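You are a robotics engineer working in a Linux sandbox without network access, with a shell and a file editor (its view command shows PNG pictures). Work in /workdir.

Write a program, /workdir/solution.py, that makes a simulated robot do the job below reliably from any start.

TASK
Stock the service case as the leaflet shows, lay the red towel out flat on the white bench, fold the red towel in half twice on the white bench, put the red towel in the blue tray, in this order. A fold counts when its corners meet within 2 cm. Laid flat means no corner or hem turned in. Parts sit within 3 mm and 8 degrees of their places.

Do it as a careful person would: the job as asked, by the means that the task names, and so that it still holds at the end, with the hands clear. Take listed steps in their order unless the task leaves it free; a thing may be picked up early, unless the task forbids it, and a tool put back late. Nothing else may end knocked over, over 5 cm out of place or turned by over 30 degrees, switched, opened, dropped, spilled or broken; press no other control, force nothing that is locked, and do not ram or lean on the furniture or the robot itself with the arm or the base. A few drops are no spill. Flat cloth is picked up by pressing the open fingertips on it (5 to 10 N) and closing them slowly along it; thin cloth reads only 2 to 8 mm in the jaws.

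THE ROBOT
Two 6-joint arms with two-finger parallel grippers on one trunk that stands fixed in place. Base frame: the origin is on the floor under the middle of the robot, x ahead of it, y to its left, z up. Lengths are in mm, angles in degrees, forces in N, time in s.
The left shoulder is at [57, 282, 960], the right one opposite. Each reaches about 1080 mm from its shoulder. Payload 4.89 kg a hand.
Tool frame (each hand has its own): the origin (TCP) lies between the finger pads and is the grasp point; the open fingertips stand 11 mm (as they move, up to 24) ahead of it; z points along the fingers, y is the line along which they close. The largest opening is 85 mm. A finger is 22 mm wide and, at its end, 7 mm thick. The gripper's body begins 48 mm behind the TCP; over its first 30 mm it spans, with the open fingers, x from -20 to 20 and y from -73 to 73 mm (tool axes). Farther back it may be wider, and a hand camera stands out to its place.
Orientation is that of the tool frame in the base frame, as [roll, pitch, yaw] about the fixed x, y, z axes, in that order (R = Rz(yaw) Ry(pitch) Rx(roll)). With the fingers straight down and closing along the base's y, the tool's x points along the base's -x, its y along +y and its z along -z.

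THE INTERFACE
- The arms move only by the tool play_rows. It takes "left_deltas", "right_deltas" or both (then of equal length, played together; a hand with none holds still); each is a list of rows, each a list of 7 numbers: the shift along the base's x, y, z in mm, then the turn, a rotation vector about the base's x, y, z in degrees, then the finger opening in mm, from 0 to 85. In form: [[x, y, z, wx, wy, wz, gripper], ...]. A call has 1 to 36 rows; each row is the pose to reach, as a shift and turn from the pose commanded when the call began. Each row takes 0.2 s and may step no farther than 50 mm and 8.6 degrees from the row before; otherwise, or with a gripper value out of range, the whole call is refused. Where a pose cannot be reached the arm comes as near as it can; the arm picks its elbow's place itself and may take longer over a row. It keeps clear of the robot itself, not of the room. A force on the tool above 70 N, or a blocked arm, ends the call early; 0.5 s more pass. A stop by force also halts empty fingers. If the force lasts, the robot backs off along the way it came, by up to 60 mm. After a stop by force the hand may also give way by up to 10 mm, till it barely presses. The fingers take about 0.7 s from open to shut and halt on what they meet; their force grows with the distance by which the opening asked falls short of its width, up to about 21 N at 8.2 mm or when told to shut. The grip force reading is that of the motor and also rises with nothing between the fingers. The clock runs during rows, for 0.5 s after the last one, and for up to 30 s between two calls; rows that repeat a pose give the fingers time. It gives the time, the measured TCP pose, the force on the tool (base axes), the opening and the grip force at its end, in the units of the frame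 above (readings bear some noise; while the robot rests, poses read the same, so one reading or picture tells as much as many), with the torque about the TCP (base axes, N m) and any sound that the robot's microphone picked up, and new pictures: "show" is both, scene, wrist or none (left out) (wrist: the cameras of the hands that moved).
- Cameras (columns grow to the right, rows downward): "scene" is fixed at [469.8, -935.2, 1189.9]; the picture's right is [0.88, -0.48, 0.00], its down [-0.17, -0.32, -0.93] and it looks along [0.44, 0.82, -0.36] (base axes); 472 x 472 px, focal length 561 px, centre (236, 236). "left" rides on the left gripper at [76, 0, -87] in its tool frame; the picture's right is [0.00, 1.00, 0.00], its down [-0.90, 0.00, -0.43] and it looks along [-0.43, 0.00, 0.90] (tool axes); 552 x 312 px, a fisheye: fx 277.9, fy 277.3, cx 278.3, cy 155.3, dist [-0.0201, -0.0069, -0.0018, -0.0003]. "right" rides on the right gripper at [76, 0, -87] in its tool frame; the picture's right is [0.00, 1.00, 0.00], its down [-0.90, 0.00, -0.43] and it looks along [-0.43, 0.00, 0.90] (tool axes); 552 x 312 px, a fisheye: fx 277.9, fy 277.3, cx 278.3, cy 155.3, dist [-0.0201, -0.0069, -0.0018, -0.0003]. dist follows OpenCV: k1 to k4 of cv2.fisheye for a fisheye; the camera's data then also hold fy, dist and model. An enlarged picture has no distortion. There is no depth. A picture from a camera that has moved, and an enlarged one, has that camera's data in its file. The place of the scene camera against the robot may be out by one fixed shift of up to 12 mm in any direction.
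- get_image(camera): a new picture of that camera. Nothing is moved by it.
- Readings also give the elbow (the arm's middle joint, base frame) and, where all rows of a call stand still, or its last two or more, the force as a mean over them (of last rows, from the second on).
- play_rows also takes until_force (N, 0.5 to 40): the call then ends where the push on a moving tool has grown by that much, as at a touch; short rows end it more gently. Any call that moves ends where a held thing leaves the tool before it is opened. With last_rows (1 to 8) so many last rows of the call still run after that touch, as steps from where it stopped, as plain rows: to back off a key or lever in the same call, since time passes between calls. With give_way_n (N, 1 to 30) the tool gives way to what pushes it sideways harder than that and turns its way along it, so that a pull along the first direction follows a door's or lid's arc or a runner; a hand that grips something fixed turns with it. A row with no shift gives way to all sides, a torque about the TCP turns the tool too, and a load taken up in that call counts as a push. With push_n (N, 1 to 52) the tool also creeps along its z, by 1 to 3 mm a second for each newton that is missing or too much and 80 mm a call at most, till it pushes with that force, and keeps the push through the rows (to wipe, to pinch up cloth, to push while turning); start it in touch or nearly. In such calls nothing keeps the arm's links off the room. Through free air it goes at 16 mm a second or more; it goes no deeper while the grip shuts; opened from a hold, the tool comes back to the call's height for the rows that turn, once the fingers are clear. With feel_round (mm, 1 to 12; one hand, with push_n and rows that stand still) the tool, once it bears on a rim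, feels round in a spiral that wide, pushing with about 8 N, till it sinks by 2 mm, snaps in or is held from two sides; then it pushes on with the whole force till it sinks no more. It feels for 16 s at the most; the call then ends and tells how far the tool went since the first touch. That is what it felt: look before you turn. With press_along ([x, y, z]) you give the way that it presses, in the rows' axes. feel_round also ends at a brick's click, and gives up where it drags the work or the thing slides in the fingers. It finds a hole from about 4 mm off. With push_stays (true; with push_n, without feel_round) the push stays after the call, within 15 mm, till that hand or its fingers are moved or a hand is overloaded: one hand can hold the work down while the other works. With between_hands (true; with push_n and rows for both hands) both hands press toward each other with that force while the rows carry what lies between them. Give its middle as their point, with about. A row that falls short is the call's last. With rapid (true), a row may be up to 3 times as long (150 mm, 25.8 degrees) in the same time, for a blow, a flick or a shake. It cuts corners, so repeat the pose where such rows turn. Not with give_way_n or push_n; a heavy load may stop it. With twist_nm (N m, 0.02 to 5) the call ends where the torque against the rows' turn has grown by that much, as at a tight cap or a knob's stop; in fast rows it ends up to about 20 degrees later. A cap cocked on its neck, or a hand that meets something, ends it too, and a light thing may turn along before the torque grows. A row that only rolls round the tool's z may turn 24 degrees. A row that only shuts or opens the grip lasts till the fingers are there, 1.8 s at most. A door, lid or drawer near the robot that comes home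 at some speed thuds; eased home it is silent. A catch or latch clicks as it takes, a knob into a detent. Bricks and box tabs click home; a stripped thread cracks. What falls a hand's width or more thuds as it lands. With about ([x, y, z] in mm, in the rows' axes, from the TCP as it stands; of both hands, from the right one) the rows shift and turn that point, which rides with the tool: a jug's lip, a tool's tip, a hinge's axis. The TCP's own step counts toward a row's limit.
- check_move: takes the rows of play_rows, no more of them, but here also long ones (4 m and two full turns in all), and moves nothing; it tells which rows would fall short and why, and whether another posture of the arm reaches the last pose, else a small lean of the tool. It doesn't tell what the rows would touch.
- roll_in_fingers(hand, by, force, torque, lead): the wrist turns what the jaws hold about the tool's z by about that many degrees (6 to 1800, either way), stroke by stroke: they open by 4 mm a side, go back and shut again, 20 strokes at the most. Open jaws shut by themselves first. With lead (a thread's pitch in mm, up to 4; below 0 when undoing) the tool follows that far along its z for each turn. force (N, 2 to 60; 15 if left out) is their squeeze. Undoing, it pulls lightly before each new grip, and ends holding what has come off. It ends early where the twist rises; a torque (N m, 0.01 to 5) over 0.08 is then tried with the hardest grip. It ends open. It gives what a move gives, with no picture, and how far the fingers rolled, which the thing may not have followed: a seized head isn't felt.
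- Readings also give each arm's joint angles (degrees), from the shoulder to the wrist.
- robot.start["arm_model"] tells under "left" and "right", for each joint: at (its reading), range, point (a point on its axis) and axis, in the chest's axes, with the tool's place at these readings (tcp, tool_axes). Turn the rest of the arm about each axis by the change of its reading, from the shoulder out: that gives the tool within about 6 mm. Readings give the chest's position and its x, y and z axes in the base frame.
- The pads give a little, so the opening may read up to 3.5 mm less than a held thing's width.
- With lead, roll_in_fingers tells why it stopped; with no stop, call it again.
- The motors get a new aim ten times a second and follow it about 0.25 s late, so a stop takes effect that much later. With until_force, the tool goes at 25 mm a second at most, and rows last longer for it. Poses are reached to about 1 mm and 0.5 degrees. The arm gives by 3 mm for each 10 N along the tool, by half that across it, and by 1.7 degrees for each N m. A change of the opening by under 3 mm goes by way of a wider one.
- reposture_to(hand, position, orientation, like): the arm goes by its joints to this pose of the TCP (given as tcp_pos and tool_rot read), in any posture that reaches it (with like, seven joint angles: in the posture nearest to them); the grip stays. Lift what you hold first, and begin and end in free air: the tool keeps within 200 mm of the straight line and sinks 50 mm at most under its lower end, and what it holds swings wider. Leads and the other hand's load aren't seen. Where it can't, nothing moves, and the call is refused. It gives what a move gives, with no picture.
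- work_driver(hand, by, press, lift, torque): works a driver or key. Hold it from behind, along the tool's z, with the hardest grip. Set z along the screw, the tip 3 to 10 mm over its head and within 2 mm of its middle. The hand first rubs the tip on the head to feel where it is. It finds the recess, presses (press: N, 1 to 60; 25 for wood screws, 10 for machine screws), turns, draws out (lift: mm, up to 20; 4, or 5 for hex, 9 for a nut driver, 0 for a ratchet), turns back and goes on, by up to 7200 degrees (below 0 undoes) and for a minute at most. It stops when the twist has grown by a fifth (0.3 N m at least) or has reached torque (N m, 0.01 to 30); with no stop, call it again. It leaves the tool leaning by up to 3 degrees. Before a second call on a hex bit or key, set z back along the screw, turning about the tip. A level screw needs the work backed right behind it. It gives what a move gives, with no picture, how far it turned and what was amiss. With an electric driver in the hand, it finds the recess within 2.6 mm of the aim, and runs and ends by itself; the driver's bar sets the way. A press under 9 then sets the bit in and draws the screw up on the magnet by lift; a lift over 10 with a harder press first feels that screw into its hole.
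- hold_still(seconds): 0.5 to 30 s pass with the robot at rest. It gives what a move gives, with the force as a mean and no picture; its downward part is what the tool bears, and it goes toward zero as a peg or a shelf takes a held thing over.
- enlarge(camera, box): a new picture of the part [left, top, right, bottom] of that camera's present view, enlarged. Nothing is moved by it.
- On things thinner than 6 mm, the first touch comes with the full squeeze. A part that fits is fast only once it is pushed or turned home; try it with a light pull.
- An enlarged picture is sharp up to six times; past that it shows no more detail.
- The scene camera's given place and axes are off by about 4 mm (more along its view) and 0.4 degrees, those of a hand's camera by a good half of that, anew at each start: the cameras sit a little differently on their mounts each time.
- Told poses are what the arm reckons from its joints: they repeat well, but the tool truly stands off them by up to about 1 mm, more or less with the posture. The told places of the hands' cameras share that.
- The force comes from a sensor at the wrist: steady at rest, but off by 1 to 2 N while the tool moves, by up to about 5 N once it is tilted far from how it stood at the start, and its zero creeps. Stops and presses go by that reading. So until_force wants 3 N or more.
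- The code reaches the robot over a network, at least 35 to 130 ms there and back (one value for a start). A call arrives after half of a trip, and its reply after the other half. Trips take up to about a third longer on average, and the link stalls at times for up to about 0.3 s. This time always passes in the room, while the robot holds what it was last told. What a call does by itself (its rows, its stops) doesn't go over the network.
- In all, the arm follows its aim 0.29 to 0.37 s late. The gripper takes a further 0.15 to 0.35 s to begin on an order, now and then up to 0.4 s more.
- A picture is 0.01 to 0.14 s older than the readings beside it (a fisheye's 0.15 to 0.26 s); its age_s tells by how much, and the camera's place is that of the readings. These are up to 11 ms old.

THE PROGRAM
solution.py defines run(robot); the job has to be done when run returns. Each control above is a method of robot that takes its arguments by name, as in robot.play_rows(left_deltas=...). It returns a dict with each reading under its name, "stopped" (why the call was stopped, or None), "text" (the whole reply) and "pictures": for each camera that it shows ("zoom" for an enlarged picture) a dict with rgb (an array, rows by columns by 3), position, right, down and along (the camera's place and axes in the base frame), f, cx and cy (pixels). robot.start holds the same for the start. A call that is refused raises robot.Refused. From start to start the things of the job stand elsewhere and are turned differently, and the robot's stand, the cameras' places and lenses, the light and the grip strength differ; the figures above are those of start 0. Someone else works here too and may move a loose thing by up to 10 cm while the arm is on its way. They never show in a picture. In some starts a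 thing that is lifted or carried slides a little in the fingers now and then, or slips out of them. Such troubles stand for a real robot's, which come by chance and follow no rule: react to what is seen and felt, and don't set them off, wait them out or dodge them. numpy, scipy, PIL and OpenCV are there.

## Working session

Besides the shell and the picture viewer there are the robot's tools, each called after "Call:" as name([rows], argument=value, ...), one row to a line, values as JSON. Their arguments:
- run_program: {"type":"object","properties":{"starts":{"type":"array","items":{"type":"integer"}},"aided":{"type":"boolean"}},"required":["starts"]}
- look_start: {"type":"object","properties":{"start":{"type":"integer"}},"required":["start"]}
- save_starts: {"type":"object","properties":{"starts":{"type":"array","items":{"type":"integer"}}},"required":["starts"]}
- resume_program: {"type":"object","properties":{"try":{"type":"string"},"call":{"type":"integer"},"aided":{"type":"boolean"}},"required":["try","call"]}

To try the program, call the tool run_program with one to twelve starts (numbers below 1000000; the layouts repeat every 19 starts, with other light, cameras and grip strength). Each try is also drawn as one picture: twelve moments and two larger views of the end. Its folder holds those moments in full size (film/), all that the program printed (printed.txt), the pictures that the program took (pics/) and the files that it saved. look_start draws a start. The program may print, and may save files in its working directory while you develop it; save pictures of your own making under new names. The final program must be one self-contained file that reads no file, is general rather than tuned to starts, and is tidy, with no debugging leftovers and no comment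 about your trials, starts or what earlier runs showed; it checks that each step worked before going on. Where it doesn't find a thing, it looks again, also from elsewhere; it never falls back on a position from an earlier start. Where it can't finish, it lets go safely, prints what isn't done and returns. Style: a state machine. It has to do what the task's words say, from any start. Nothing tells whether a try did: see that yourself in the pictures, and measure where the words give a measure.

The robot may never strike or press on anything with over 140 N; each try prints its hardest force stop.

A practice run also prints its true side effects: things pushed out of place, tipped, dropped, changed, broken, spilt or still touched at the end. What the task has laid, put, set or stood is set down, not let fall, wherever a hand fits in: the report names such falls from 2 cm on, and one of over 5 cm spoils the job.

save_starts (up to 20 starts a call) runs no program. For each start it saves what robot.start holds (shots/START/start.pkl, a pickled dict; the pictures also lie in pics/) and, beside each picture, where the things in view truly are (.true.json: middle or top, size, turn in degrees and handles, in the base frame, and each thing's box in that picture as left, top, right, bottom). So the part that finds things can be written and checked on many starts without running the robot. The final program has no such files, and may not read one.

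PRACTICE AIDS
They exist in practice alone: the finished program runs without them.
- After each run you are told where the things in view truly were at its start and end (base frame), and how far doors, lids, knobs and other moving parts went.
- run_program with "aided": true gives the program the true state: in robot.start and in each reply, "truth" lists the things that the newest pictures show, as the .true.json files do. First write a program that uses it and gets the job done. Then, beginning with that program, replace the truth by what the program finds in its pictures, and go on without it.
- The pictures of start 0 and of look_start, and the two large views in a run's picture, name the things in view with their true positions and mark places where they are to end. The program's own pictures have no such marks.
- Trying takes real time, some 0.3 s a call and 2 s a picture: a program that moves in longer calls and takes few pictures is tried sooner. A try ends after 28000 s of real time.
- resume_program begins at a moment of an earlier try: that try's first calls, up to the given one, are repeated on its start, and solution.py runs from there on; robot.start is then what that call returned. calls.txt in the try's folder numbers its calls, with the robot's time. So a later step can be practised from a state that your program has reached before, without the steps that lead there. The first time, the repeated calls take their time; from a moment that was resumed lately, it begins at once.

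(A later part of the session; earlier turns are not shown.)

```bash
cd /workdir && cat src/50_finding.py src/55_scene.py
```

```text
# ---------------------------------------------------------------- finding things

class Plan:
    """A level sheet of square cells onto which pictures are laid, as if seen from above."""

    def __init__(self, middle, half, z, cell=2.0):
        self.corner, self.cell = np.asarray(middle[:2], float) - half, cell
        x, y = np.meshgrid(*(np.arange(0, 2 * h, cell) for h in np.broadcast_to(half, 2)))
        self.points = np.dstack([x + self.corner[0], y + self.corner[1], np.full(x.shape, z)])

    def to_bench(self, cells):
        return np.asarray(cells) * self.cell + self.corner

    def to_cells(self, points):
        return (np.asarray(points)[..., :2] - self.corner) / self.cell

    def lay(self, view, image):
        """The image of a view on the sheet, and the cells that the view shows."""
        pixels = np.float32(view.project(self.points))
        return (cv2.remap(np.float32(image), pixels, None, cv2.INTER_LINEAR),
                cv2.remap(np.float32(view.past_hand()), pixels, None, cv2.INTER_NEAREST) > 0)

    def cover(self, views, *colours):
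        """The cells that have one of the colours in most of the views that show them."""
        votes = 0.0
        for view in views:
            found, shown = self.lay(view, np.any([view.mask(colour) for colour in colours], axis=0))
            votes = votes + shown * (found - 0.5)
        return np.uint8(votes > 0)

    def patches(self, cover, least):
        """The outlines of the patches with at least this area."""
        outlines, _ = cv2.findContours(cover, cv2.RETR_EXTERNAL, cv2.CHAIN_APPROX_NONE)
        return [self.to_bench(o[:, 0]) for o in outlines if cv2.contourArea(o) * self.cell ** 2 >= least]


def disc(radius):
    return cv2.getStructuringElement(cv2.MORPH_ELLIPSE, (2 * int(radius) + 1,) * 2)


def on_bench(bench, points, margin=0.0):
    return (np.abs(placed(inverse(bench), points)[..., :2]) < np.subtract(BENCH_HALF, margin)).all(-1)


def find_bench(views):
    """The pose of the bench top, from its front edge and its ends."""
    guess = shift(950, 0, BENCH_HEIGHT)
    for axis, reach in ((0, 120), (1, 260), (0, 12)):
        shifts = np.outer(np.arange(-reach, reach, 2.0), np.eye(3)[axis])
        match = edge_match(BENCH, guess, shifts, views, 3.0)
        guess = shift(*shifts[match.argmax()]) @ guess
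    return refine(BENCH, guess, views, (5, 5, 0.01, 0.001), reaches=(6, 4, 3))


def find_container(shape, colours, bench, views, others=()):
    """Finds the case or the tray by its colours. Returns (likeness, pose)."""
    plan = Plan(bench[:3, 3], BENCH_HALF, bench[2, 3] + 0.6 * shape.height, 3.0)
    cover = cv2.morphologyEx(plan.cover(views, *colours), cv2.MORPH_CLOSE, disc(2))
    half = np.array(shape.pieces[0].half)
    guesses = []
    for yaw in range(0, 180, 6):
        local = np.abs(placed(turn(z=-yaw), Plan((0, 0), 181.5, 0, plan.cell).points + (1.5, 1.5, 0))[..., :2])
        inner, outer = (local < half).all(-1), (local < half + 18).all(-1)
        stencil = inner / inner.sum() - (outer & ~inner) / (outer & ~inner).sum()
        _, fit, _, cell = cv2.minMaxLoc(cv2.filter2D(np.float32(cover), -1, stencil, borderType=cv2.BORDER_REPLICATE))
        guesses.append((fit, yaw, plan.to_bench(cell)))
    fit, yaw, middle = max(guesses, key=lambda guess: guess[0])
    if fit < 0.4:
        return 0.0, None
    middle = shift(*middle, bench[2, 3])
    views = best_views(views, placed(middle @ turn(z=yaw), shape.points[::20]))
    return fit_container(shape, [middle @ turn(z=yaw + flip) for flip in (0, 90, 180, 270)], views, 30, others)


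def fit_container(shape, guesses, views, reach, others=(), rise=0.01):
    """The best fit of the case or the tray near the guesses. Returns (match, pose)."""
    _, pose = search(shape, [guess @ turn(z=d) for guess in guesses for d in range(-6, 7, 2)], views, reach, 2, others)
    pose = refine(shape, pose, views, (10, 10, rise, 20), others)
    return edge_match(shape, pose, np.zeros((1, 3)), views, 1.5, others)[0], pose


def best_views(views, points, count=3):
    def worth(view):
        return view.shows(points).mean() ** 2 * view.f / length(points.mean(0) - view.pose[:3, 3])
    ranked = sorted(views, key=worth, reverse=True)[:count]
    return [view for view in ranked if worth(view) >= 0.5 * worth(ranked[0])]


def calibrate(bench, edge_views, pad_views):
    """The error of a hand camera's mount and of the bench's x, from pictures of its front edge and of the pads."""
    def mount(x):
        return shift(*x[:3]) @ turn(*x[3:6])

    def scene(x, views):
        return [(pads, view.tool @ turn(y=90), view, view.told @ mount(x)) for view in pad_views] + [
            (BENCH, shift(x=x[6]) @ bench, view, view.told @ mount(x)) for view in views]

    pads = pad_sides(WIDE_OPEN + 0.1)
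    errors = np.vstack([grid(8, 0.8) + (0, 0, z) for z in range(-10, 11, 2)])
    match = sum(edge_match(pads, view.tool @ turn(y=90), -errors @ view.told[:3, :3].T, [view], 0.7) for view in pad_views)
    x = np.r_[errors[match.argmax()], 0, 0, 0, 0]
    x = align(lambda x: scene(x, []), [9, 9, 9, 0.01, 0.01, 0.3, 1], (1.2, 0.8, 0.6), start=x)
    x = align(lambda x: scene(x, edge_views), [9, 9, 9, 0.3, 0.3, 0.3, 20], (12, 6, 3, 1.5, 1, 0.7), start=x)
    return mount(x), x[6]


def upright_guesses(part, spot):
    return [shift(*spot) @ turn(z=yaw) for yaw in np.arange(0, max(part.period, 1), 10)]


def fit_part(part, guesses, views, reach, others=()):
    """The best fit of a part near the guesses. Returns (likeness, pose)."""
    _, pose = search(part.shape, guesses, views, reach, 2.0, others)
    _, pose = search(part.shape, [slid(pose, (0, 0, 0, yaw)) for yaw in range(-6, 7, 3)], views, 2.1, 0.7, others)
    pose = refine(part.shape, pose, views, others=others, reaches=(1.5, 1.0, 0.7, 0.5))
    return likeness(part.shape, pose, views, others), pose


def spots(part, bench, views):
    """Places on the bench where the views show a patch of the part's colour."""
    colour, height = part.mark
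    found = []
    for view in views:
        for point in view.blobs(colour, bench[2, 3] + height, *((6, 90) if colour == "hole" else (40, 9000))):
            if on_bench(bench, point, -15) and all(length(point[:2] - other[:2]) > 9 for other in found):
                found.append(np.append(point[:2], bench[2, 3]))
    return found


# ---------------------------------------------------------------- what stands where

HALF_VIEWS = ((68, 0, 298, 215), (258, 0, 488, 215))
CLEAR_HEIGHT = BENCH_HEIGHT + 130    # an empty hand passes over everything on the bench


class Scene:
    """Where the things on the bench are, as last seen."""

    def __init__(self, rig):
        self.rig = rig
        self.parts = leaflet()
        self.stand = Part("spring stand", SPRING_STAND, mark=("orange", 6))
        self.bench = self.edge = self.case = self.tray = self.towel = None

    def sweep(self):
        """Pictures of the whole bench from both hands."""
        views, stations = [], [(680, 0), (820, 5), (880, 25)]
        for lanes, order in (((130, -450), stations), ((450, -130), stations[::-1])):
            for x, lean in order:
                goals = {hand: tool_pose((x, y, BENCH_HEIGHT + 290), 0, lean) for hand, y in zip(HANDS, lanes)}
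                self.rig.travel(goals, BENCH_HEIGHT + 260, WIDE_OPEN)
                views += [self.rig.look(hand, box) for hand in HANDS for box in HALF_VIEWS]
        return views

    def measure_bench(self, views):
        """Finds the bench, then sights straight down its front edge to learn how the cameras sit."""
        rig, bench = self.rig, find_bench(views)
        edge_views, pad_views = {hand: [] for hand in HANDS}, {hand: [] for hand in HANDS}
        below = {hand: placed(bench, (4 - BENCH_HALF[0], side * 280 - bench[1, 3], 0)) for hand, side in SIDE.items()}
        for yaw in (90, 0, -90):
            goals = {}
            for hand, side in SIDE.items():
                camera = tool_pose((0, 0, 0), side * yaw, -10) @ rig.mount[hand]
                goals[hand] = tool_pose(below[hand] + 400 * UP - camera[:3, 3], side * yaw, -10)
            rig.go(goals, rest=2)
            for hand in HANDS:
                edge_views[hand].append(rig.look_at(hand, below[hand], 90))
                pad_views[hand].append(rig.look_at(hand, placed(rig.pose(hand), hand_boxes(WIDE_OPEN)[[0, 4]]), 10))
        errors = []
        for hand in HANDS:
            rig.mount_error[hand], error = calibrate(bench, edge_views[hand], pad_views[hand])
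            errors.append(error)
            log("mount", hand, rig.mount_error[hand][:3, 3], rotation_vector(rig.mount_error[hand]) * 10, bench[0, 3] + error - 345)
        for view in views:
            view.pose = view.told @ rig.mount_error[view.hand]
        self.bench = shift(x=np.mean(errors)) @ bench
        self.edge = self.bench[0, 3] - BENCH_HALF[0]
        for arm in rig.arm.values():
            arm.bench_edge = self.edge

    def identify(self, views):
        """Finds everything that is not yet in the case. Returns the names of what it misses."""
        missing = []
        for name, shape, colours in (("case", CASE, ("dark", "brass")), ("tray", TRAY, ("blue",))):
            match, pose = find_container(shape, colours, self.bench, views)
            log(name, match, pose is not None and (pose[:2, 3], bearing(pose[:3, 0])))
            if match < 0.42:
                missing.append(name)
            elif shape is CASE:
                self.set_case(pose)
            else:
                self.tray = pose
        plan = Plan(self.bench[:3, 3], BENCH_HALF, BENCH_HEIGHT + 8, 3.0)
        patches = plan.patches(plan.cover(views, "red"), 6000)
        if patches:
            self.towel = max(patches, key=len).mean(0)
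        else:
            missing.append("towel")
        loose = [part for part in self.parts if not part.seated]
        # The white idler stands out least, so it is sought where nothing else is.
        for part in (self.stand, *loose):
            part.pose = None
        for part in sorted((*loose, self.stand), key=lambda part: part.mark[0] == "hole"):
            self.find_part(part, views)
        return missing + [part.name for part in loose if part.pose is None]

    def find_part(self, part, views):
        """Looks for a part all over these views. Tells whether it was found."""
        part.pose, best = None, 0.45 if part.mark[0] == "hole" else 0.21
        others = self.things()
        for spot in spots(part, self.bench, views):
            if self.is_free(spot):
                near = best_views(views, spot + part.shape.points[::10])
                score, pose = fit_part(part, upright_guesses(part, spot), near, 16)
                if score > best and self.is_free(pose[:3, 3]):
                    best, part.pose = score, pose
        log("found", part.name, best, part.pose is not None and part.pose[:2, 3])
        return part.pose is not None

    def set_case(self, pose):
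        for part in self.parts:
            if part.seated:
                part.pose = pose @ inverse(self.case) @ part.pose
        self.case = pose

    def things(self, without=None):
        """The shapes and poses of the small things whose places are known."""
        return [(part.shape, part.pose) for part in (*self.parts, self.stand)
                if part.pose is not None and part is not without]

    def containers(self):
        return [(shape, pose) for shape, pose in ((CASE, self.case), (TRAY, self.tray)) if pose is not None]

    def leaflet_foot(self):
        """The least x at which the leaflet, which leans behind the case, can stand."""
        return max(placed(self.case, CASE.points)[:, 0].max() + 8, self.bench[0, 3] + 105)

    def is_free(self, spot):
        """Whether no known thing stands on this spot of the bench."""
        if self.case is not None and spot[0] > self.leaflet_foot():
            return False
        return not any((np.abs(placed(inverse(pose), spot))[:2] < shape.points.max(0)[:2] + 3).all()
                       for shape, pose in self.things() + self.containers())

    def obstacles(self, near, without=None):
        """Points on whatever stands round a place."""
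        foot = self.leaflet_foot()
        ramp = [(foot + z / 2, self.case[1, 3] + y, BENCH_HEIGHT + z) for y in range(-340, 341, 17) for z in range(0, 280, 14)]
        points = np.vstack([ramp] + [placed(pose, shape.points) for shape, pose in self.things(without) + self.containers()])
        return points[length(points[:, :2] - near[:2]) < 95 + points[:, 2] - BENCH_HEIGHT]
```

```bash
cd /workdir && cat src/60_stocking.py src/90_job.py dev/hook.py dev/resume.py dev/mk.sh
```

```text
# ---------------------------------------------------------------- stocking the case

PICK_PLAY, RELEASE_PLAY = 16.0, 6.0    # how much wider than the part the fingers open
CARRY_HEIGHT = 102.0                   # of a carried part's foot over the bench
ENTRY_HEIGHT = 40.0                    # of its foot over the bench, just above the pegs
PECKS = ((0, 0), (0.9, 0), (-0.9, 0), (0, 0.9), (0, -0.9), (1.8, 0), (-1.8, 0), (1, 1), (1, -1), (-1, 1), (-1, -1))


def width_across(shape, hold):
    """The width, between the fingers, of a shape that has this pose in the tool frame."""
    return np.ptp(placed(hold, shape.points)[:, 1])


class Stocker:
    """Moves that take a part from the bench to its seat."""

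    def __init__(self, rig, scene):
        self.rig, self.scene = rig, scene
        self.hand = "right"
        self.hold = None     # the pose of the part in the tool frame

    def merit(self, hand, pose, gap, obstacles):
        """How good a tool pose is for reach and room; below 0 where it will not do."""
        arm = self.rig.arm[hand]
        slack = min(arm.slack(pose), arm.slack(shift(z=CARRY_HEIGHT) @ pose))
        if slack < 4:
            return -np.inf
        room = hand_distance(hand_boxes(gap), placed(inverse(pose), obstacles)).min(initial=8.0)
        roll = abs(wrapped(bearing(-pose[:3, 0]) - arm.azimuth(pose)))
        return room + min(slack, 15) / 10 - roll / 120 - 50 * (room < 1)

    def seats(self, part):
        """The poses in which the part is right in its seat."""
        return [self.scene.case @ shift(*part.seat) @ turn(z=yaw) for yaw in np.arange(0, 360, part.period or 15)]

    def choose_grasp(self, part):
        """Chooses a hand and a hold that suit both the part's place and its seat."""
        round_part = self.scene.obstacles(part.pose[:3, 3], part)
        round_seat = self.scene.obstacles(placed(self.scene.case, part.seat), part)
        best = -np.inf
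        for lean, height, hand in itertools.product(range(0, 41, 8), part.grip_heights, HANDS[::-1]):
            cost = lean / 20 + (height - part.grip_heights[0]) / 15
            if 19 - cost < best + 1:
                continue
            rise = height + PAD_HALF_WIDTH * np.sin(np.radians(lean)) + 8 * np.cos(np.radians(lean))
            for yaw in range(0, int(part.period) or 1, 90 if part.boxy else 15):
                pads = tool_pose((0, 0, rise), yaw, lean)
                width = width_across(part.shape, inverse(pads))
                grasp = pads @ shift(z=8 - fingertip(width))
                stands = [part.pose @ turn(z=turned) for turned in np.arange(0, 360, part.period or 15)]
                picks = [self.merit(hand, pose @ grasp, width + PICK_PLAY, round_part) for pose in stands]
                seats = self.seats(part)
                places = [self.merit(hand, pose @ grasp, width + RELEASE_PLAY, round_seat) for pose in seats]
                if max(picks) + max(places) - cost > best:
                    best = max(picks) + max(places) - cost
                    choice = hand, inverse(grasp), stands[np.argmax(picks)], seats[np.argmax(places)]
                    note = lean, height, max(picks), max(places)
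        if best < -60:
            raise Trouble(f"no way to take the {part.name} to its seat")
        self.hand, self.hold, part.pose, seat = choice
        self.seat = inverse(self.scene.case) @ seat
        log("grasp", part.name, self.hand, *note)

    def sight(self, part):
        """Looks at a standing part from close by. Tells whether it is still where it was."""
        view = self.rig.look_at(self.hand, placed(part.pose, part.shape.points[::7]), 16)
        others = [(shape, pose) for shape, pose in self.scene.things(part) if length((pose - part.pose)[:3, 3]) < 130]
        score, pose = fit_part(part, [shift(z=(self.scene.case - part.pose)[2, 3]) @ part.pose], [view], 6, others)
        log("sight", score, (pose - part.pose)[:2, 3], true_error(part, pose))
        if score > 0.3:
            part.pose = pose if part.period else shift(*(pose - part.pose)[:3, 3]) @ part.pose
        return score > 0.3

    def pick(self, part):
        """Takes a part off the bench. Tells whether it was there to be taken."""
        rig, hand, grasp = self.rig, self.hand, inverse(self.hold)
        width = width_across(part.shape, self.hold)
        rig.park(other_hand(hand))
        above = placed(part.pose, part.shape.points)[:, 2].max() + 36 - (part.pose @ grasp)[2, 3]
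        rig.travel({hand: shift(z=above) @ part.pose @ grasp}, CLEAR_HEIGHT, width + PICK_PLAY)
        if not self.sight(part):
            return False
        rig.go({hand: part.pose @ grasp}, speed=90, rest=1)
        rig.settle(hand, part.pose @ grasp)
        if not self.sight(part):
            return False
        rig.set_grip([hand], 0)
        self.hold[[0, 2], 3] = (inverse(rig.pose(hand)) @ part.pose)[[0, 2], 3]
        self.check_held(part)
        rig.go({hand: shift(z=CARRY_HEIGHT) @ rig.pose(hand)}, speed=140)
        self.check_held(part)
        part.pose = None
        return True

    def check_held(self, part):
        if not -4.5 < self.rig.gap(self.hand) - width_across(part.shape, self.hold) < 3:
            raise Trouble(f"the {part.name} is not in the fingers")

    def sight_hold(self, part, others=()):
        """Sees how the part sits in the fingers now."""
        tool, shape = self.rig.pose(self.hand), part.shape
        view = self.rig.look_at(self.hand, placed(tool @ self.hold, shape.points[::7]), 14)

        def slipped(pose, x):
            return tool @ shift(*x[:3]) @ turn(y=x[3]) @ inverse(tool) @ pose @ turn(z=x[4])

        def fitted(pose, spread):
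            x = align(lambda x: [(shape, slipped(pose, x), view, view.pose)], spread, (1.5, 1.0, 0.7, 0.5), others)
            return edge_match(shape, slipped(pose, x), np.zeros((1, 3)), [view], 0.5, others)[0], slipped(pose, x)

        twist = 3.0 if part.period and not part.boxy else 0.01
        match, pose = fitted(tool @ self.hold, (0.5, 0.5, 0.2, 0.5, twist))
        tilted = [slipped(pose, (0, 0, 0, tilt, 0)) for tilt in range(-12, 13, 3)]
        other_match, other = fitted(search(shape, tilted, [view], 12, 0.8, others, tool @ turn(x=90))[1], (2, 0.5, 2, 3, twist))
        log("hold", match, true_error(part, pose), other_match, true_error(part, other))
        if other_match > match + 0.06:
            match, pose = other_match, other
        if match > 0.3:
            self.hold = inverse(tool) @ pose

    def sight_case(self, held=()):
        """Sees exactly where the case is from where the hand is now."""
        scene = self.scene
        view = self.rig.look(self.hand, (128, 0, 428, 260))
        others = [(part.shape, part.pose) for part in scene.parts if part.seated] + list(held)
        match, pose = fit_container(CASE, [scene.case], [view], 6, others, rise=1.0)
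        log("case", match, (pose - scene.case)[:3, 3], pose[2, 3])
        if match < 0.5:
            raise Trouble("the case is not where it was")
        scene.set_case(pose)

    def visit_case(self):
        """Brings a hand over the case and looks at it."""
        case = self.scene.case
        self.hand = "left" if case[1, 3] > 0 else "right"
        self.rig.park(other_hand(self.hand))
        goal = self.rig.raised(self.hand, tool_pose(case[:3, 3] - (45, 0, 0), 0, 10), CLEAR_HEIGHT)
        self.rig.travel({self.hand: goal}, CLEAR_HEIGHT, WIDE_OPEN)
        self.sight_case()

    def over_seat(self, height):
        """The tool pose that has the part's foot over its seat, this high over the bench."""
        return self.scene.case @ shift(z=height - self.seat[2, 3]) @ self.seat @ inverse(self.hold)

    def sight_all(self, part):
        self.check_held(part)
        self.sight_hold(part)
        self.sight_case([(part.shape, self.rig.pose(self.hand) @ self.hold)])

    def carry(self, part):
        goal = self.over_seat(CARRY_HEIGHT)
        self.rig.travel({self.hand: goal}, goal[2, 3])
        self.sight_all(part)

    def foot_height(self):
        return (inverse(self.scene.case) @ self.rig.pose(self.hand) @ self.hold)[2, 3]

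    def lower(self, part, offset):
        """Lowers the part until it touches, slowly where it passes the rim and where it lands."""
        rig, hand, floor = self.rig, self.hand, part.seat[2]
        heights = [self.foot_height()]
        while heights[-1] > floor - 3:
            careful = -3 < heights[-1] - part.entry < 5 or heights[-1] < floor + 4
            heights.append(heights[-1] - (1.0 if careful else 3.5))
        rig.play({hand: [(offset @ self.over_seat(height), 0.0) for height in heights[1:]]}, until_force=3.5)
        self.check_held(part)

    def insert(self, part):
        """Lowers the held part into its seat, trying a little aside where it catches. Tells whether it is down."""
        rig, hand = self.rig, self.hand
        rig.go({hand: [shift(z=max(ENTRY_HEIGHT - self.foot_height(), 0)) @ rig.pose(hand),
                       self.over_seat(max(self.foot_height(), ENTRY_HEIGHT)), self.over_seat(part.entry + 7)]}, 90, rest=1)
        self.sight_all(part)
        facing = turn(z=bearing(-rig.pose(hand)[:3, 0]))
        for aside in PECKS:
            offset = shift(*placed(facing, (*aside, 0)))
            rig.go({hand: [shift(z=part.entry + 4 - self.foot_height()) @ rig.pose(hand),
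                           offset @ self.over_seat(part.entry + 4)]}, 40, rest=1)
            self.lower(part, offset)
            log("peck", aside, self.foot_height() - part.seat[2], placed(inverse(facing), (rig.pose(hand) - self.over_seat(0))[:3, 3])[:2] * 10)
            if part.seat[2] + 3 < self.foot_height() < part.entry - 5:
                self.lower(part, offset)
                log("again", self.foot_height() - part.seat[2])
            if self.foot_height() < part.entry - 7:
                break
            f0, t0 = rig.force(hand), np.array(rig.reading[hand + "_torque"])
            rig.play({hand: [(rig.pose(hand), 0.0)] * 6}, push_n=3)
            log("  push", placed(inverse(facing), rig.force(hand) - f0), placed(inverse(facing), rig.reading[hand + "_torque"] - t0) * 1000, self.foot_height() - part.seat[2])
        self.sight_hold(part, [(CASE, self.scene.case)])
        return self.foot_height() < part.entry - 7

    def release(self, part):
        rig, hand = self.rig, self.hand
        part.pose = rig.pose(hand) @ self.hold
        rig.set_grip([hand], width_across(part.shape, self.hold) + RELEASE_PLAY)
        rig.go({hand: shift(z=CARRY_HEIGHT - 10) @ rig.pose(hand)}, speed=110, rest=1)

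    def is_seated(self, part):
        """Looks whether the part stands upright in its seat."""
        self.rig.set_grip([self.hand], WIDE_OPEN)
        self.sight_case([(part.shape, part.pose)])
        seat = self.scene.case @ self.seat
        view = self.rig.look_at(self.hand, placed(seat, part.shape.points[::7]), 16)
        others = [(CASE, self.scene.case)] + [(p.shape, p.pose) for p in self.scene.parts if p.seated]
        score, pose = fit_part(part, [seat], [view], 4, others)
        error = inverse(seat) @ pose
        log("seated", part.name, score, error[:2, 3], bearing(error[:3, 0]), true_error(part, seat))
        part.pose = pose
        return score > 0.25 and length(error[:2, 3]) < 2.8 and (not part.period or abs(bearing(error[:3, 0])) < 6)


def run(robot):
    rig = Rig(robot); scene = Scene(rig); st = Stocker(rig, scene)
    views = scene.sweep(); scene.measure_bench(views); print(scene.identify(views)); del views; st.visit_case()
    for part in scene.parts:
        for attempt in range(3):
            try:
                if part.pose is None: raise Trouble("unknown")
                st.choose_grasp(part)
                if not st.pick(part): raise Trouble("moved")
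                st.carry(part)
                for k in range(3):
                    if st.insert(part): break
                st.release(part)
                part.seated = st.is_seated(part)
                if not part.seated: print("NOT SEATED", part.name); part.seated = True
                break
            except Trouble as t:
                print("TROUBLE", part.name, rig.reading["time"], t); log("TROUBLE", t, rig.reading["text"]); snap("trouble", (0, 0, 472, 472))
                if rig.grip[st.hand] == 0 and rig.gap(st.hand) > 5: return
                print(scene.identify(scene.sweep()))
    report()

# ---- development only: log every view
import pickle as _pk, json as _js
_LOG=open('views.jsonl','w'); _TAG=['']; _N=[0]
_look=Rig.look
def _logged(self,hand,box):
    v=_look(self,hand,box)
    import sys as _s
    f=_s._getframe(1); names=[]
    while f and len(names)<4:
        if not f.f_code.co_name.startswith(('<','look_at')): names.append(f.f_code.co_name)
        f=f.f_back
    v.n=_N[0]
    _LOG.write(_js.dumps(dict(n=_N[0],tag=_TAG[0],by=names,hand=hand,t=self.reading['time'],tool=v.tool.tolist(),gap=v.gap,err=self.mount_error[hand].tolist(),bal=list(self.balance[hand])))+'\n'); _LOG.flush(); _N[0]+=1
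    return v
Rig.look=_logged

_play=Rig.play
def _checked(self,tracks,**o):
    r=_play(self,tracks,**o)
    if not o and (r or any(length((self.pose(h)-t[-1][0])[:3,3])>8 for h,t in tracks.items())):
        print('SHORT',self.reading['time'],[l for l in self.reading['text'].split('\n') if len(l.split(':')[0])>20 and 'joints allow' not in l],r)
    return r
Rig.play=_checked

_RIG=[None]; _DBG=open('log.txt','w')
np.set_printoptions(precision=1,suppress=True,linewidth=200,legacy='1.25')
_init0=Rig.__init__
def _init1(self,robot): _init0(self,robot); _RIG[0]=self
Rig.__init__=_init1
def log(*a):
    print(_RIG[0].reading['time'] if _RIG[0] else 0,'v%d'%_N[0],*[round(float(x),2) if isinstance(x,(float,np.floating)) else x for x in a],file=_DBG,flush=True)
def snap(tag,box=(0,120,320,440)):
    r=_RIG[0].robot.enlarge(camera='scene',box=list(box))
    t=[t for t in r.get('truth',[]) if t['name']=='red towel']
    log(tag,t and (str(np.int_(t[0]['own_corners']).tolist()).replace(' ',''),t[0]['lies_open']),[_RIG[0].gap(h) for h in HANDS])

_T={}
class _Spy:
    def __init__(s,r): s._r=r; s.note(r.start)
    def note(s,rep):
        if isinstance(rep,dict):
            for t in rep.get('truth') or []: _T[t['name']]=t
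        return rep
    def __getattr__(s,n):
        f=getattr(s._r,n)
        return f if n in('start','Refused') else (lambda **k: s.note(f(**k)))
_init2=Rig.__init__
def _init3(self,robot): _init2(self,robot); self.robot=_Spy(robot)
Rig.__init__=_init3
def true_error(part,pose):
    t=_T.get(part.name)
    if not t: return ''
    return 'E%s tilt %.1f/%.1f yaw %.0f'%(placed(pose,(0,0,part.shape.height/2))-t['centre'],angle_between(pose[:3,2],UP),t.get('tilt',0),wrapped(bearing(pose[:3,0])-t['yaw'],180)*(part.period>0))
def report(): pass

_MODEL={'left': {'at': [0.96, 18.25, 0.0, 91.82, 110.01, 90.0, 1.01], 'range': [[-170.0, 170.0], [-95.0, 112.0], [0.0, 0.0], [2.0, 164.0], [-66.0, 273.0], [-170.0, 170.0], [-175.0, 175.0]], 'point': [[60.0, 420.0, 0.0], [57.7, 282.0, 0.0], [57.7, 282.0, 0.0], [192.9, 410.8, 403.6], [561.1, 404.6, 269.2], [559.0, 277.6, 269.2], [658.9, 276.0, 169.1]], 'axis': [[0.0, 0.0, -1.0], [0.0167, 0.9999, 0.0], [0.0, 0.0, 0.0], [0.0167, 0.9999, 0.0], [-0.0167, -0.9999, 0.0], [0.9999, -0.0167, -0.001], [0.001, -0.0001, 1.0]], 'slides': [False, False, False, False, False, False, False], 'tcp': [658.7, 276.0, 27.0], 'tool_axes': [[-1.0, -0.0009, 0.001], [-0.0009, 1.0, 0.0001], [-0.001, 0.0001, -1.0]]}, 'right': {'at': [9.05, 20.06, 0.0, 79.81, 99.88, 89.98, 9.02], 'range': [[-170.0, 170.0], [-95.0, 112.0], [0.0, 0.0], [2.0, 164.0], [-66.0, 273.0], [-170.0, 170.0], [-175.0, 175.0]], 'point': [[60.0, -420.0, 0.0], [38.3, -283.7, 0.0], [38.3, -283.7, 0.0], [202.9, -390.2, 399.2], [584.3, -329.4, 332.1], [564.3, -204.0, 332.1], [663.1, -188.2, 232.1]], 'axis': [[0.0, 0.0, 1.0], [-0.1573, 0.9876, 0.0], [0.0, 0.0, 0.0], [-0.1573, 0.9876, 0.0], [0.1573, -0.9876, 0.0], [-0.9876, -0.1573, -0.0003], [0.0002, 0.0004, -1.0]], 'slides': [False, False, False, False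, False, False, False], 'tcp': [663.1, -188.2, 90.0], 'tool_axes': [[-1.0, -0.0006, -0.0002], [-0.0006, 1.0, 0.0004], [0.0002, 0.0004, -1.0]]}}
_init=Rig.__init__
def _resumed(self,robot):
    st=robot.start
    if len(st.get('pictures',{}))<3 or 'arm_model' not in st:
        st.update(robot.play_rows(left_deltas=[[0,0,0,0,0,0,85]],right_deltas=[[0,0,0,0,0,0,85]],show='both')); st['arm_model']=_MODEL
    _init(self,robot)
Rig.__init__=_resumed
#!/bin/sh
cd /workdir; cat src/*.py dev/hook.py "$@" > solution.py; python3 -c "import ast;ast.parse(open('solution.py').read())"
```

```bash
cd /workdir && cat src/70_outline.py src/80_towel.py; cat dev/cloth0.py dev/e1.py
```

```text
# ---------------------------------------------------------------- seeing the towel

TOWEL_SIDES = np.array([297.0, 350.0])


@dataclass
class Tip:
    """A place where the towel's outline juts out."""
    point: np.ndarray
    inward: float    # bearing from there into the cloth
    blunt: float     # how much is missing to a sharp point
    quality: float   # 1 for a true corner that lies flat, toward 0 for anything else


class Outline:
    """The patch that the towel covers on the bench, from what two cameras show of it."""

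    def __init__(self, plan, covers):
        covers = [cv2.morphologyEx(np.uint8(cover), cv2.MORPH_CLOSE, disc(3)) for cover in covers]
        both, either = np.min(covers, 0), np.max(covers, 0)
        points = max(plan.patches(both, 0), key=lambda patch: cv2.contourArea(np.float32(patch)))[::-1]
        points = ndimage.gaussian_filter1d(points, 1.2, axis=0, mode="wrap")
        way = np.r_[0, np.cumsum(length(np.diff(points, axis=0)))]
        self.points = np.stack([np.interp(np.arange(way[-1]), way, column) for column in points.T], 1)
        self.area = cv2.contourArea(np.float32(self.points))
        self.middle = self.points.mean(0)
        cells = np.round(plan.to_cells(self.points)).astype(int)
        self.parallax = cv2.distanceTransform(either, cv2.DIST_L2, 3)[cells[:, 1], cells[:, 0]] * plan.cell
        self.yaw = wrapped(cv2.minAreaRect(np.float32(self.points))[2], 90)
        # Counterclockwise: near right, far right, far left, near left.
        self.corner_indices = [int((self.points @ heading(self.yaw + a)).argmax()) for a in (-135, -45, 45, 135)]
        self.corners = self.points[self.corner_indices]
        self.sides = length(np.roll(self.corners, -1, 0) - self.corners)

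    def tip(self, index):
        """Judges the outline round one of its points by the straight lines that run toward it."""
        middles, directions, crooked = [], [], 0.0
        for sense in (1, -1):
            run = self.points.take(index + sense * np.arange(14, 56), 0, mode="wrap")
            _, spread, axes = np.linalg.svd(run - run.mean(0), full_matrices=False)
            middles.append(run.mean(0))
            directions.append(axes[0] * np.sign(axes[0] @ (run[-1] - run[0])))
            crooked += spread[1] / np.sqrt(len(run))
        angle = (bearing(directions[1]) - bearing(directions[0])) % 360
        along = np.linalg.lstsq(np.stack([directions[0], -directions[1]], 1), middles[1] - middles[0], rcond=None)[0]
        blunt = length(self.points - (middles[0] + along[0] * directions[0])).min()
        lifted = self.parallax.take(index + np.arange(-20, 21), mode="wrap").mean()
        faults = np.array([(angle - 90) / 18, blunt / 7, crooked / 3, lifted / 7])
        return Tip(self.points[index], bearing(directions[0]) + angle / 2, blunt, 1 / (1 + faults @ faults))

    def tips(self):
        ahead, behind = (np.roll(self.points, -step, 0) - self.points for step in (18, -18))
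        angle = np.degrees(np.arctan2(behind[:, 1], behind[:, 0]) - np.arctan2(ahead[:, 1], ahead[:, 0])) % 360
        sharpest = (angle == ndimage.minimum_filter1d(angle, 51, mode="wrap")) & (angle < 145)
        return [self.tip(index) for index in np.flatnonzero(sharpest)]

    def hem(self, side):
        """The outline from one corner to the next."""
        first, last = self.corner_indices[side], self.corner_indices[(side + 1) % 4]
        return self.points.take(np.arange(first, first + (last - first) % len(self.points) + 1), 0, mode="wrap")

    def dent(self, side):
        """How far a hem falls short of the straight line between its corners."""
        hem = self.hem(side)
        return ((hem - hem[0]) @ heading(bearing(hem[-1] - hem[0]) + 90)).max()


# ---------------------------------------------------------------- handling the towel

OVERHANG = 18.0     # how far a hem is slid past the bench's edge to be taken
EDGE_GAP = 2.0      # between the bench's edge and the fingertips that take it
SCOOP_PITCH = 30.0


class Towel:
    """Moves that spread, fold and carry the towel."""

    def __init__(self, rig, scene):
        self.rig, self.scene = rig, scene
        self.edge, self.level = scene.bench[0, 3] - BENCH_HALF[0], scene.bench[2, 3]
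        self.lane = scene.towel[1]    # y of the middle of the place where the towel is worked on
        self.holds = {}               # for each hand, the pose of its fingertips in the frame of the held hem

    def look(self):
        """Looks at the towel with both hands raised. Returns its outline."""
        rig = self.rig
        for _ in range(3):
            middle = np.array([self.edge + 175, self.scene.towel[1], self.level + 2])
            goals = {hand: tool_pose((self.edge + 75, side * max(side * middle[1] + 190, -30), self.level + 365), 0, 3)
                     for hand, side in SIDE.items()}
            rig.travel(goals, self.level + 150, WIDE_OPEN)
            plan = Plan(middle, np.array([250, 300]), middle[2], 1.0)
            covers = []
            for hand in HANDS:
                view = rig.look_at(hand, middle + grid(1, 1) * (215, 265, 0), 0)
                red, shown = plan.lay(view, view.mask("red"))
                covers.append(np.where(shown, red, np.nan))
            covers = np.nan_to_num(np.where(np.isnan(covers), covers[::-1], covers)) > 0.5
            if not plan.patches(np.uint8(covers.all(0)), 6000):
                break
            outline = Outline(plan, covers)
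            self.scene.towel = outline.middle
            if np.abs(outline.points[:, 1] - middle[1]).max() < 260:
                return outline
        raise Trouble("the towel is not where it was")

    def pressing_pose(self, hand, point, yaw, gap, height=2.0, tilt=np.eye(4)):
        """The tool pose with both fingertips just over the bench round a point; None if out of reach."""
        pose = self.rig.arm[hand].reaching(shift(*point, self.level) @ tilt @ tool_pose((0, 0, 0), yaw), gap, True)
        if pose is None:
            return None
        tips = [(x, y, fingertip(gap)) for x in (-PAD_HALF_WIDTH, PAD_HALF_WIDTH) for y in (-gap / 2 - 7, gap / 2 + 7)]
        return shift(z=self.level + height - placed(pose, tips)[:, 2].min()) @ pose

    def come_down(self, poses, gap):
        for hand in set(HANDS) - set(poses):
            self.rig.park(hand)
        self.rig.travel({hand: shift(z=35) @ pose for hand, pose in poses.items()}, self.level + 130, gap)
        self.rig.go(poses, speed=50)

    def slide(self, spots, yaw, pivot, goal, angle=0.0, gap=WIDE_OPEN):
        """Presses on the cloth at spots and slides it so that the pivot comes to the goal, turned by the angle."""
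        steps = int((length(goal - pivot) + 2.5 * abs(angle)) / 7) + 5
        tracks = {hand: [] for hand in spots}
        for share, (hand, spot) in itertools.product(np.linspace(0, 1, steps), spots.items()):
            point = pivot + share * (goal - pivot) + turn(z=share * angle)[:2, :2] @ (spot - pivot)
            facing = yaw + share * angle
            # The nearer hand leans back, out of the other arm's way.
            lean = np.clip(pivot[0] + share * (goal - pivot)[0] - point[0], 0, abs(angle)) / 4
            tilt = turn(*(-lean * heading(facing + 90)))
            tracks[hand].append((self.pressing_pose(hand, point, facing, gap, 5.0, tilt), gap))
            if tracks[hand][-1][0] is None:
                raise Trouble("the towel is out of reach")
        self.come_down({hand: track[0][0] for hand, track in tracks.items()}, gap)
        for first in range(0, steps, 28):
            self.rig.play({hand: [(shift(z=self.rig.pose(hand)[2, 3] - track[first][0][2, 3]) @ pose, gap)
                                  for pose, _ in track[:1] * 6 * (first == 0) + (track + track[-1:])[first:first + 29]]
                           for hand, track in tracks.items()}, push_n=4)
        self.rig.go({hand: shift(z=40) @ self.rig.pose(hand) for hand in spots}, speed=100)

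    def bring_to_edge(self, outline, side, spots):
        """Slides the towel until one side hangs over the bench's edge. Returns the new outline."""
        left, right = outline.corners[side], outline.corners[(side + 1) % 4]
        angle = wrapped(90 - bearing(left - right))
        depth = np.percentile((outline.middle - outline.hem(side)) @ heading(-angle), 50)
        self.slide(spots, -angle, outline.middle, np.array([self.edge - OVERHANG + depth, outline.middle[1]]), angle)
        return self.look()

    def overhanging_hem(self, outline):
        """The ends of the hem that hangs over the edge, for each hand."""
        near = outline.points[np.abs(outline.points[:, 0] - self.edge) < 8]
        ends = {}
        for hand, side in SIDE.items():
            y = side * (side * near[:, 1]).max()
            ends[hand] = np.array([outline.points[np.abs(outline.points[:, 1] - y) < 35, 0].min(), y])
        return ends

    def scoop(self, places, splay):
        """Takes the overhanging hem at these y, one finger coming up from below."""
        middle = np.mean(list(places.values()))
        self.holds = {hand: shift(y=y - middle) @ turn(z=-SIDE[hand] * splay) @ turn(y=90) @ turn(z=SIDE[hand] * 90)
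                      for hand, y in places.items()}

        def lower_finger_at(hand, back, height, gap):
            tips = shift(self.edge - EDGE_GAP - back, middle, self.level + height) @ turn(y=SCOOP_PITCH) @ self.holds[hand]
            return tips @ shift(0, np.sign(tips[2, 1]) * gap / 2, -fingertip(gap))

        rig, gap = self.rig, 60
        for hand in set(HANDS) - set(places):
            rig.park(hand)
        rig.go({hand: [lower_finger_at(hand, 35, z, gap) for z in (60, -38)] for hand in places}, grip=gap)
        rig.go({hand: [lower_finger_at(hand, 0, z, gap) for z in (-38, -1)] for hand in places}, speed=50)
        rig.play({hand: [(lower_finger_at(hand, 0, -1, g), g) for g in [*np.linspace(50, 0, 6), 0, 0, 0, 0, 0]]
                  for hand in places})
        self.check_held()
        return middle

    def check_held(self):
        if any(self.rig.gap(hand) < 0.5 for hand in self.holds):
            raise Trouble("the towel is not in the fingers")

    def carry(self, way, speed=90.0, rest=0):
        """Takes the held hem through stations: x, y, height over the bench, pitch, yaw."""
        goals = {hand: [self.rig.arm[hand].reaching(shift(x, y, self.level + z) @ turn(z=yaw) @ turn(y=pitch) @ hold)
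                        for x, y, z, pitch, yaw in way] for hand, hold in self.holds.items()}
        if any(pose is None for poses in goals.values() for pose in poses):
            raise Trouble("the towel cannot be taken that far")
        self.rig.go(goals, speed, rest=rest)
        self.check_held()

    def slip_out(self, gap=22.0):
        """Lifts the upper finger and draws the lower one out from under the hem."""
        rig = self.rig
        tips = {hand: rig.pose(hand) @ shift(z=fingertip(0)) for hand in self.holds}
        rig.play({hand: [(pose @ shift(0, np.sign(pose[2, 1]) * g / 2, -fingertip(g)), g)
                         for g in (gap / 2, gap, gap, gap, gap)] for hand, pose in tips.items()})
        rig.go({hand: rig.pose(hand) @ shift(z=-45) for hand in tips}, speed=100)
        self.holds = {}

    def bottom_corner(self, hand, expected):
        """Where a corner of the part that already lies on the bench is."""
        middle = np.append(expected, self.level + 2)
        plan = Plan(middle, 60.0, middle[2], 1.0)
        patches = plan.patches(plan.cover([self.rig.look_at(hand, middle, 70)], "red"), 300)
        if not patches:
            raise Trouble("the lower corner of the fold is not to be seen")
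        points = max(patches, key=len)
        return points[(points @ (-1, SIDE[hand])).argmax()]

    def fold(self, outline, depth):
        """Lifts the towel by its overhanging hem, lays half of it down and brings the hem back over that half."""
        ends = self.overhanging_hem(outline)
        width = ends["left"][1] - ends["right"][1]
        y = self.scoop({hand: end[1] - SIDE[hand] * 17 for hand, end in ends.items()}, 15)
        start = self.edge + 45
        self.carry([(self.edge + 12, y, 50, 35, 0), (self.edge + 100, y, 0.55 * depth, 70, 0),
                    (self.edge + 160, y, depth + 12, 85, 0), (start - 45, y, depth, 85, 0)], rest=4)
        self.carry([(start + 25, y, depth - 36, 85, 0), (start + depth / 2 + 35, y, depth / 2 - 30, 85, 0),
                    (start + depth / 4 + 8, y, depth / 4, 60, 0)], speed=70, rest=1)
        targets = {}
        for hand, side in SIDE.items():
            in_jaws = np.clip(self.edge - EDGE_GAP - ends[hand][0], OVERHANG - EDGE_GAP - 3, 30)
            targets[hand] = self.bottom_corner(hand, (start - 15, y + side * width / 2)) + (in_jaws - 2, 0)
        middle, yaw = (targets["left"] + targets["right"]) / 2, bearing(targets["left"] - targets["right"]) - 90
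        log("fold", ends, targets)
        self.carry([(*middle, 13, 48, yaw)], speed=60, rest=1)
        self.slip_out()

    def fold_first(self, outline):
        right, _, _, left = outline.corners
        ahead, across = heading(outline.yaw), heading(outline.yaw + 90)
        spots = {"left": left + 48 * ahead - 58 * across, "right": right + 48 * ahead + 58 * across}
        self.fold(self.bring_to_edge(outline, 3, spots), outline.sides[[0, 2]].mean())

    def fold_second(self, outline):
        """Turns the strip end-on to the edge, the nearer arm taking the far end, and folds it."""
        depth = outline.sides[[1, 3]].mean()
        spots = {hand: outline.middle + side * (depth / 2 - 42) * heading(outline.yaw + 90) for hand, side in SIDE.items()}
        self.open_side = 1 if outline.middle[1] > 0 else -1
        self.fold(self.bring_to_edge(outline, 1 - self.open_side, spots), depth)

    def put_in_tray(self, outline):
        """Takes the folded towel by its longer open side and lays it in the tray, which stands near."""
        side = 3 if outline.sides[3] > outline.sides[0] else 1 + self.open_side
        depth = outline.sides[[side - 1, (side + 1) % 4]].mean()
        hand = "left" if outline.middle[1] > 0 else "right"
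        ends = self.overhanging_hem(self.bring_to_edge(outline, side, {hand: outline.middle}))
        y = self.scoop({hand: end[1] - SIDE[hand] * 20 for hand, end in ends.items()}, 15)
        tray = self.scene.tray
        yaw = wrapped(bearing(tray[:3, 1]), 180)

        def over_tray(ahead, height, pitch):
            return (*(tray[:2, 3] + ahead * heading(yaw)), height, pitch, yaw)

        self.carry([(self.edge + 12, y, 50, 35, 0), (self.edge + 70, y, depth + 45, 75, 0),
                    over_tray(depth / 2 - 5, depth + 45, 75)], rest=3); snap("over")
        self.carry([over_tray(depth / 2 - 5, depth - 5, 75), over_tray(5, 0.65 * depth, 60),
                    over_tray(30 - depth / 2, 0.3 * depth, 50), over_tray(20 - depth / 2, 15, 50)], speed=50); snap("down")
        self.slip_out(18)

    def move_tray(self, goal):
        """Slides the tray by one of its short walls, passing nearer the robot than what stands beside it."""
        rig, tray = self.rig, self.scene.tray
        goal = goal @ turn(z=180 * (goal[:3, 0] @ tray[:3, 0] < 0))
        nearer, farther = sorted((tray, goal), key=lambda pose: pose[0, 3])
        way = [tray, shift(x=max(nearer[0, 3] - farther[0, 3], -140)) @ farther, goal]
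        wall = TRAY.pieces[0].half[0] - 2
        for lean, along, hand, end, facing in itertools.product(range(0, 41, 4), (0, 50), HANDS, (1, -1), (1, -1)):
            tips = (end * wall, -facing * along, 9 + PAD_HALF_WIDTH * np.sin(np.radians(lean)))
            grasp = tool_pose(tips, 90 * facing, lean) @ shift(z=-fingertip(4))
            if all(rig.arm[hand].slack(pose @ grasp) > 3 for pose in way):
                break
        else:
            raise Trouble("the tray is out of reach")
        log("tray", lean, along, hand, end, facing)
        self.come_down({hand: tray @ grasp}, 18)
        rig.set_grip([hand], 0)
        rig.go({hand: [shift(z=0.7) @ pose @ grasp for pose in way[1:]]}, speed=90, rest=1)
        rig.set_grip([hand], 14)
        rig.go({hand: shift(z=50) @ rig.pose(hand)}, speed=100)
        self.scene.tray = goal



# ---- cloth experiment helpers
class X:
    def __init__(s,robot):
        s.r=robot; st=dict(robot.start)
        if 'arm_model' not in st: print('keys',list(st))
        s.rig=Rig(robot); s.side={}
    def tw(s,rep=None):
        rep=rep or s.r.get_image(camera='scene')
        for t in rep.get('truth',[]):
            if t['name']=='red towel': return t
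    def snap(s,tag,box=(40,120,360,440)):
        t=s.tw(s.r.enlarge(camera='scene',box=list(box))); g=s.rig
        print(tag,g.reading['time'],t and str(np.int_(t['own_corners']).tolist()).replace(' ',''),t and t['lies_open'],[g.gap(h) for h in HANDS])
        return t
    def pose(s,h,p,inward,tilt=np.eye(4),side=None,strict=False):
        arm=s.rig.arm[h]; az=arm.azimuth(tool_pose(p)); side=side or s.side[h]
        for lean in range(0,50,2):
            ax=heading(az+90)
            if strict: ax=heading(inward)*np.sign(heading(inward)@ax)
            P=shift(*p)@turn(*(-lean*np.append(ax,0)))@tilt@tool_pose((0,0,24),inward-90*side)
            if arm.slack(P)>3: break
        return P
    def pinch(s,jobs,op=48,push=6,steps=11,ins=32,tilt=np.eye(4),sides=None):
        g=s.rig; P={}
        for h,(c,inward,later) in jobs.items():
            p=np.append(c+ins*heading(inward),740); az=g.arm[h].azimuth(tool_pose(p)); mid=inward+wrapped(later-inward)/2
            s.side[h]=sides[h] if sides else 1 if abs(wrapped(mid-90-az))<90 else -1
            q=s.pose(h,p,inward,turn(*(-1.5*np.append(heading(inward+90),0))),strict=True); low=placed(q,[(a,b,fingertip(op)) for a in(-11,11) for b in(-op/2-7,op/2+7)])[:,2].min()
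            P[h]=shift(z=742-low)@q
        g.move({h:[shift(z=90)@p,shift(z=25)@p] for h,p in P.items()},grip=op)
        g.move(P,speed=50)
        g.play({h:[(shift(*(heading(jobs[h][1])*(op-o)/2))@g.pose(h),o) for o in [op]*4+list(np.linspace(op,0,steps+1)[1:])+[0,0]] for h in P},push_n=push); print([g.force(h) for h in P])
        g.move({h:shift(z=6)@g.pose(h) for h in P})
    def letgo(s,hands,op=30,back=45):
        g=s.rig; g.play({h:[(g.pose(h)@shift(y=-s.side[h]*o/2),o) for o in [0,*np.linspace(0,op,4),op,op]] for h in hands})
        g.move({h:[g.pose(h)@shift(z=-back),shift(z=100)@g.pose(h)@shift(z=-back)] for h in hands},speed=100)
    def tip(s,h): return placed(s.rig.pose(h),(0,0,24))
    def top(s,c,h='left'):
        g=s.rig; g.move({h:tool_pose((c[0]+10,c[1],1150),0,-8)},grip=85,rest=2); _TAG[0]='top'
        return g.look(h,[148,0,408,230])
    def outline(s,c):
        v=s.top(c); P=Plan(c,260,742,1.0); return max(P.patches(P.cover([v],'red'),5000),key=len)
def inward(o,p):
    n=o[abs(length(o-p)-25)<2]; return bearing(n.mean(0)-p)
def flatten(x):
    g=x.rig; t=x.tw(); o=x.outline(t['centre']); CY=190
    A=np.array(t['own_corners'][1][:2]); Q=o[length(o-A).argmax()]
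    x.pinch({'left':(Q,inward(o,Q),-90),'right':(A,inward(o,A),135)})
    L,R=g.pose('left'),g.pose('right'); d=length((L-R)[:2,3])
    def both(cx,z,d,a=90): return {'left':x.pose('left',(cx,CY+d/2,740+z),-a),'right':x.pose('right',(cx,CY-d/2,740+z),a)}
    g.move({'left':shift(z=150)@L,'right':shift(z=150)@R},speed=120)
    g.move(both(750,330,330),speed=120)
    g.move(both(750,330,430),speed=25,until_force=3); d=length(x.tip('left')-x.tip('right'))-15
    g.move(both(860,230,d),speed=100,rest=2)
    g.move(both(660,15,d),speed=80)
    g.move(both(650,3,d),speed=50); g.set_grip(['left'],44,2); g.move({'left':shift(z=150)@g.pose('left')})
    o=x.outline((760,CY)); D=o[o[:,0].argmax()]
    x.pinch({'left':(D,inward(o,D),-135)})
    L,R=g.pose('left'),g.pose('right')
    g.move({'left':shift(z=150)@L,'right':shift(z=150)@R},speed=120); CY=140
    g.move(both(700,350,230,135),speed=120,rest=2)
    g.move(both(700,350,330,135),speed=25,until_force=3); d=length(x.tip('left')-x.tip('right'))-10; print(d)
    g.move(both(560,330,d,135),speed=100,rest=2)
    g.move(both(570,220,d,135),speed=100,rest=2)
    g.move(both(750,120,d,135),speed=80)
    g.move(both(925,20,d,135),speed=80)
    g.move(both(945,3,d,135),speed=50); g.set_grip(HANDS,44,2); g.move({h:shift(z=120)@g.pose(h) for h in HANDS})
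    g.move({'right':tool_pose((650,-200,1000))}); o=x.outline((760,CY))
    return o
```

```bash
cd /workdir && ls runs/027_start37 runs/027_start37/film; sed -n 15,40p runs/027_start37/log.txt | cut -c1-200; grep -n -m1 "" runs/027_start37/calls.txt; sed -n 50,75p runs/027_start37/calls.txt | cut -c1-160
```

```text
runs/027_start37:
calls.txt
film
film.png
log.txt
pics
printed.txt
solution.py
views.jsonl

runs/027_start37/film:
00_0s.png
01_30s.png
02_70s.png
03_96s.png
04_125s.png
05_148s.png
06_187s.png
07_222s.png
08_283s.png
09_352s.png
10_413s.png
11_505s.png
60.8 v37 case 0.87 [-0.5 -0.6 -0.9] 739.13
60.8 v37 grasp swab tube right 0 34 9.19 9.48
65.1 v38 sight 0.71 [0.9 0.2] E[-0.1  0.6 -0.9] tilt 0.0/0.0 yaw -0
70.4 v39 sight 0.65 [0.2 0.3] E[ 0.2  0.9 -0.9] tilt 0.0/0.0 yaw -0
76.1 v40 hold 0.74 E[ 0.6  0.2 -1. ] tilt 0.4/0.0 yaw -0 0.91 E[-0.6 -0.2  0.1] tilt 1.0/0.0 yaw -0
76.1 v41 case 0.88 [ 0.3  0.3 -0.1] 739.04
78.9 v42 hold 0.92 E[-0.5 -0.3 -0. ] tilt 0.3/1.0 yaw -0 0.93 E[-0.7 -0.3  0.3] tilt 0.4/1.0 yaw -0
78.9 v43 case 0.88 [ 0.   0.1 -0.7] 738.36
84.5 v43 peck (0, 0) 1.62 [ 9.2 -2.4]
84.5 v44 hold 0.82 E[-1.1 -0.4 -0. ] tilt 0.3/1.0 yaw -0 0.76 E[-1.4 -0.5  0.2] tilt 0.3/1.0 yaw -0
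90.5 v45 case 0.91 [-0.2  0.2  0.9] 739.23
90.5 v46 seated swab tube 0.0 [-3.2 -0.3] 6.01 E[-82.2  64.9  30.2] tilt 0.0/89.0 yaw 0
90.5 v46 grasp rod oil bottle right 8 31 9.49 9.35
94.4 v47 sight 0.78 [ 0.3 -0.8] E[ 0.2 -0.6 -0.8] tilt 0.0/0.0 yaw -0
99.6 v48 sight 0.66 [-0.1 -0.2] E[ 0.1 -0.8 -0.8] tilt 0.0/0.0 yaw -0
105.8 v49 hold 0.67 E[ 0.7  0.3 -0.7] tilt 0.2/0.0 yaw -0 0.69 E[0.  0.  0.3] tilt 0.3/0.0 yaw -0
105.8 v50 case 0.9 [ 0.  -0.2  0.2] 739.47
108.8 v51 hold 0.67 E[ 0.4  0.4 -0.2] tilt 0.2/0.0 yaw -0 0.68 E[0.1 0.2 0.2] tilt 0.2/0.0 yaw -0
108.8 v52 case 0.87 [ 0.1 -0.4  0. ] 739.52
114.4 v52 peck (0, 0) -0.16 [3.5 1.9]
114.4 v53 hold 0.55 E[ 0.5  0.7 -0.6] tilt 0.1/0.0 yaw -0 0.55 E[ 0.8  0.8 -0.8] tilt 0.1/0.0 yaw -0
120.5 v54 case 0.84 [-0.2  0.2 -0.1] 739.46
120.5 v55 seated rod oil bottle 0.69 [0.1 0.1] -0.02 E[ 0.  -0.4 -0.5] tilt 0.0/0.0 yaw -0
120.5 v55 grasp belt carton right 0 32 9.36 8.82
124.8 v56 sight 0.88 [-0.7 -0.6] E[-1.4 -0.1 -0.5] tilt 0.0/0.0 yaw -0
129.8 v57 sight 0.87 [ 0.6 -0.4] E[-0.7 -0.5 -0.5] tilt 0.0/0.0 yaw -0
1:1 3.0 s play_rows
50 65.2 s enlarge
51 67.0 s play_rows
52 68.1 s play_rows
53 69.2 s play_rows
54 70.4 s play_rows
55 70.4 s enlarge
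56 72.2 s play_rows
57 73.8 s play_rows
58 76.1 s play_rows
59 76.2 s enlarge
60 76.3 s enlarge
61 78.9 s play_rows
62 79.0 s enlarge
63 79.2 s enlarge
64 80.7 s play_rows
65 84.5 s play_rows
66 84.5 s enlarge
67 86.4 s play_rows
68 88.4 s play_rows
69 90.5 s play_rows
70 90.5 s enlarge
71 90.9 s enlarge
72 94.4 s play_rows
73 94.4 s enlarge
74 96.3 s play_rows
75 97.4 s play_rows
```

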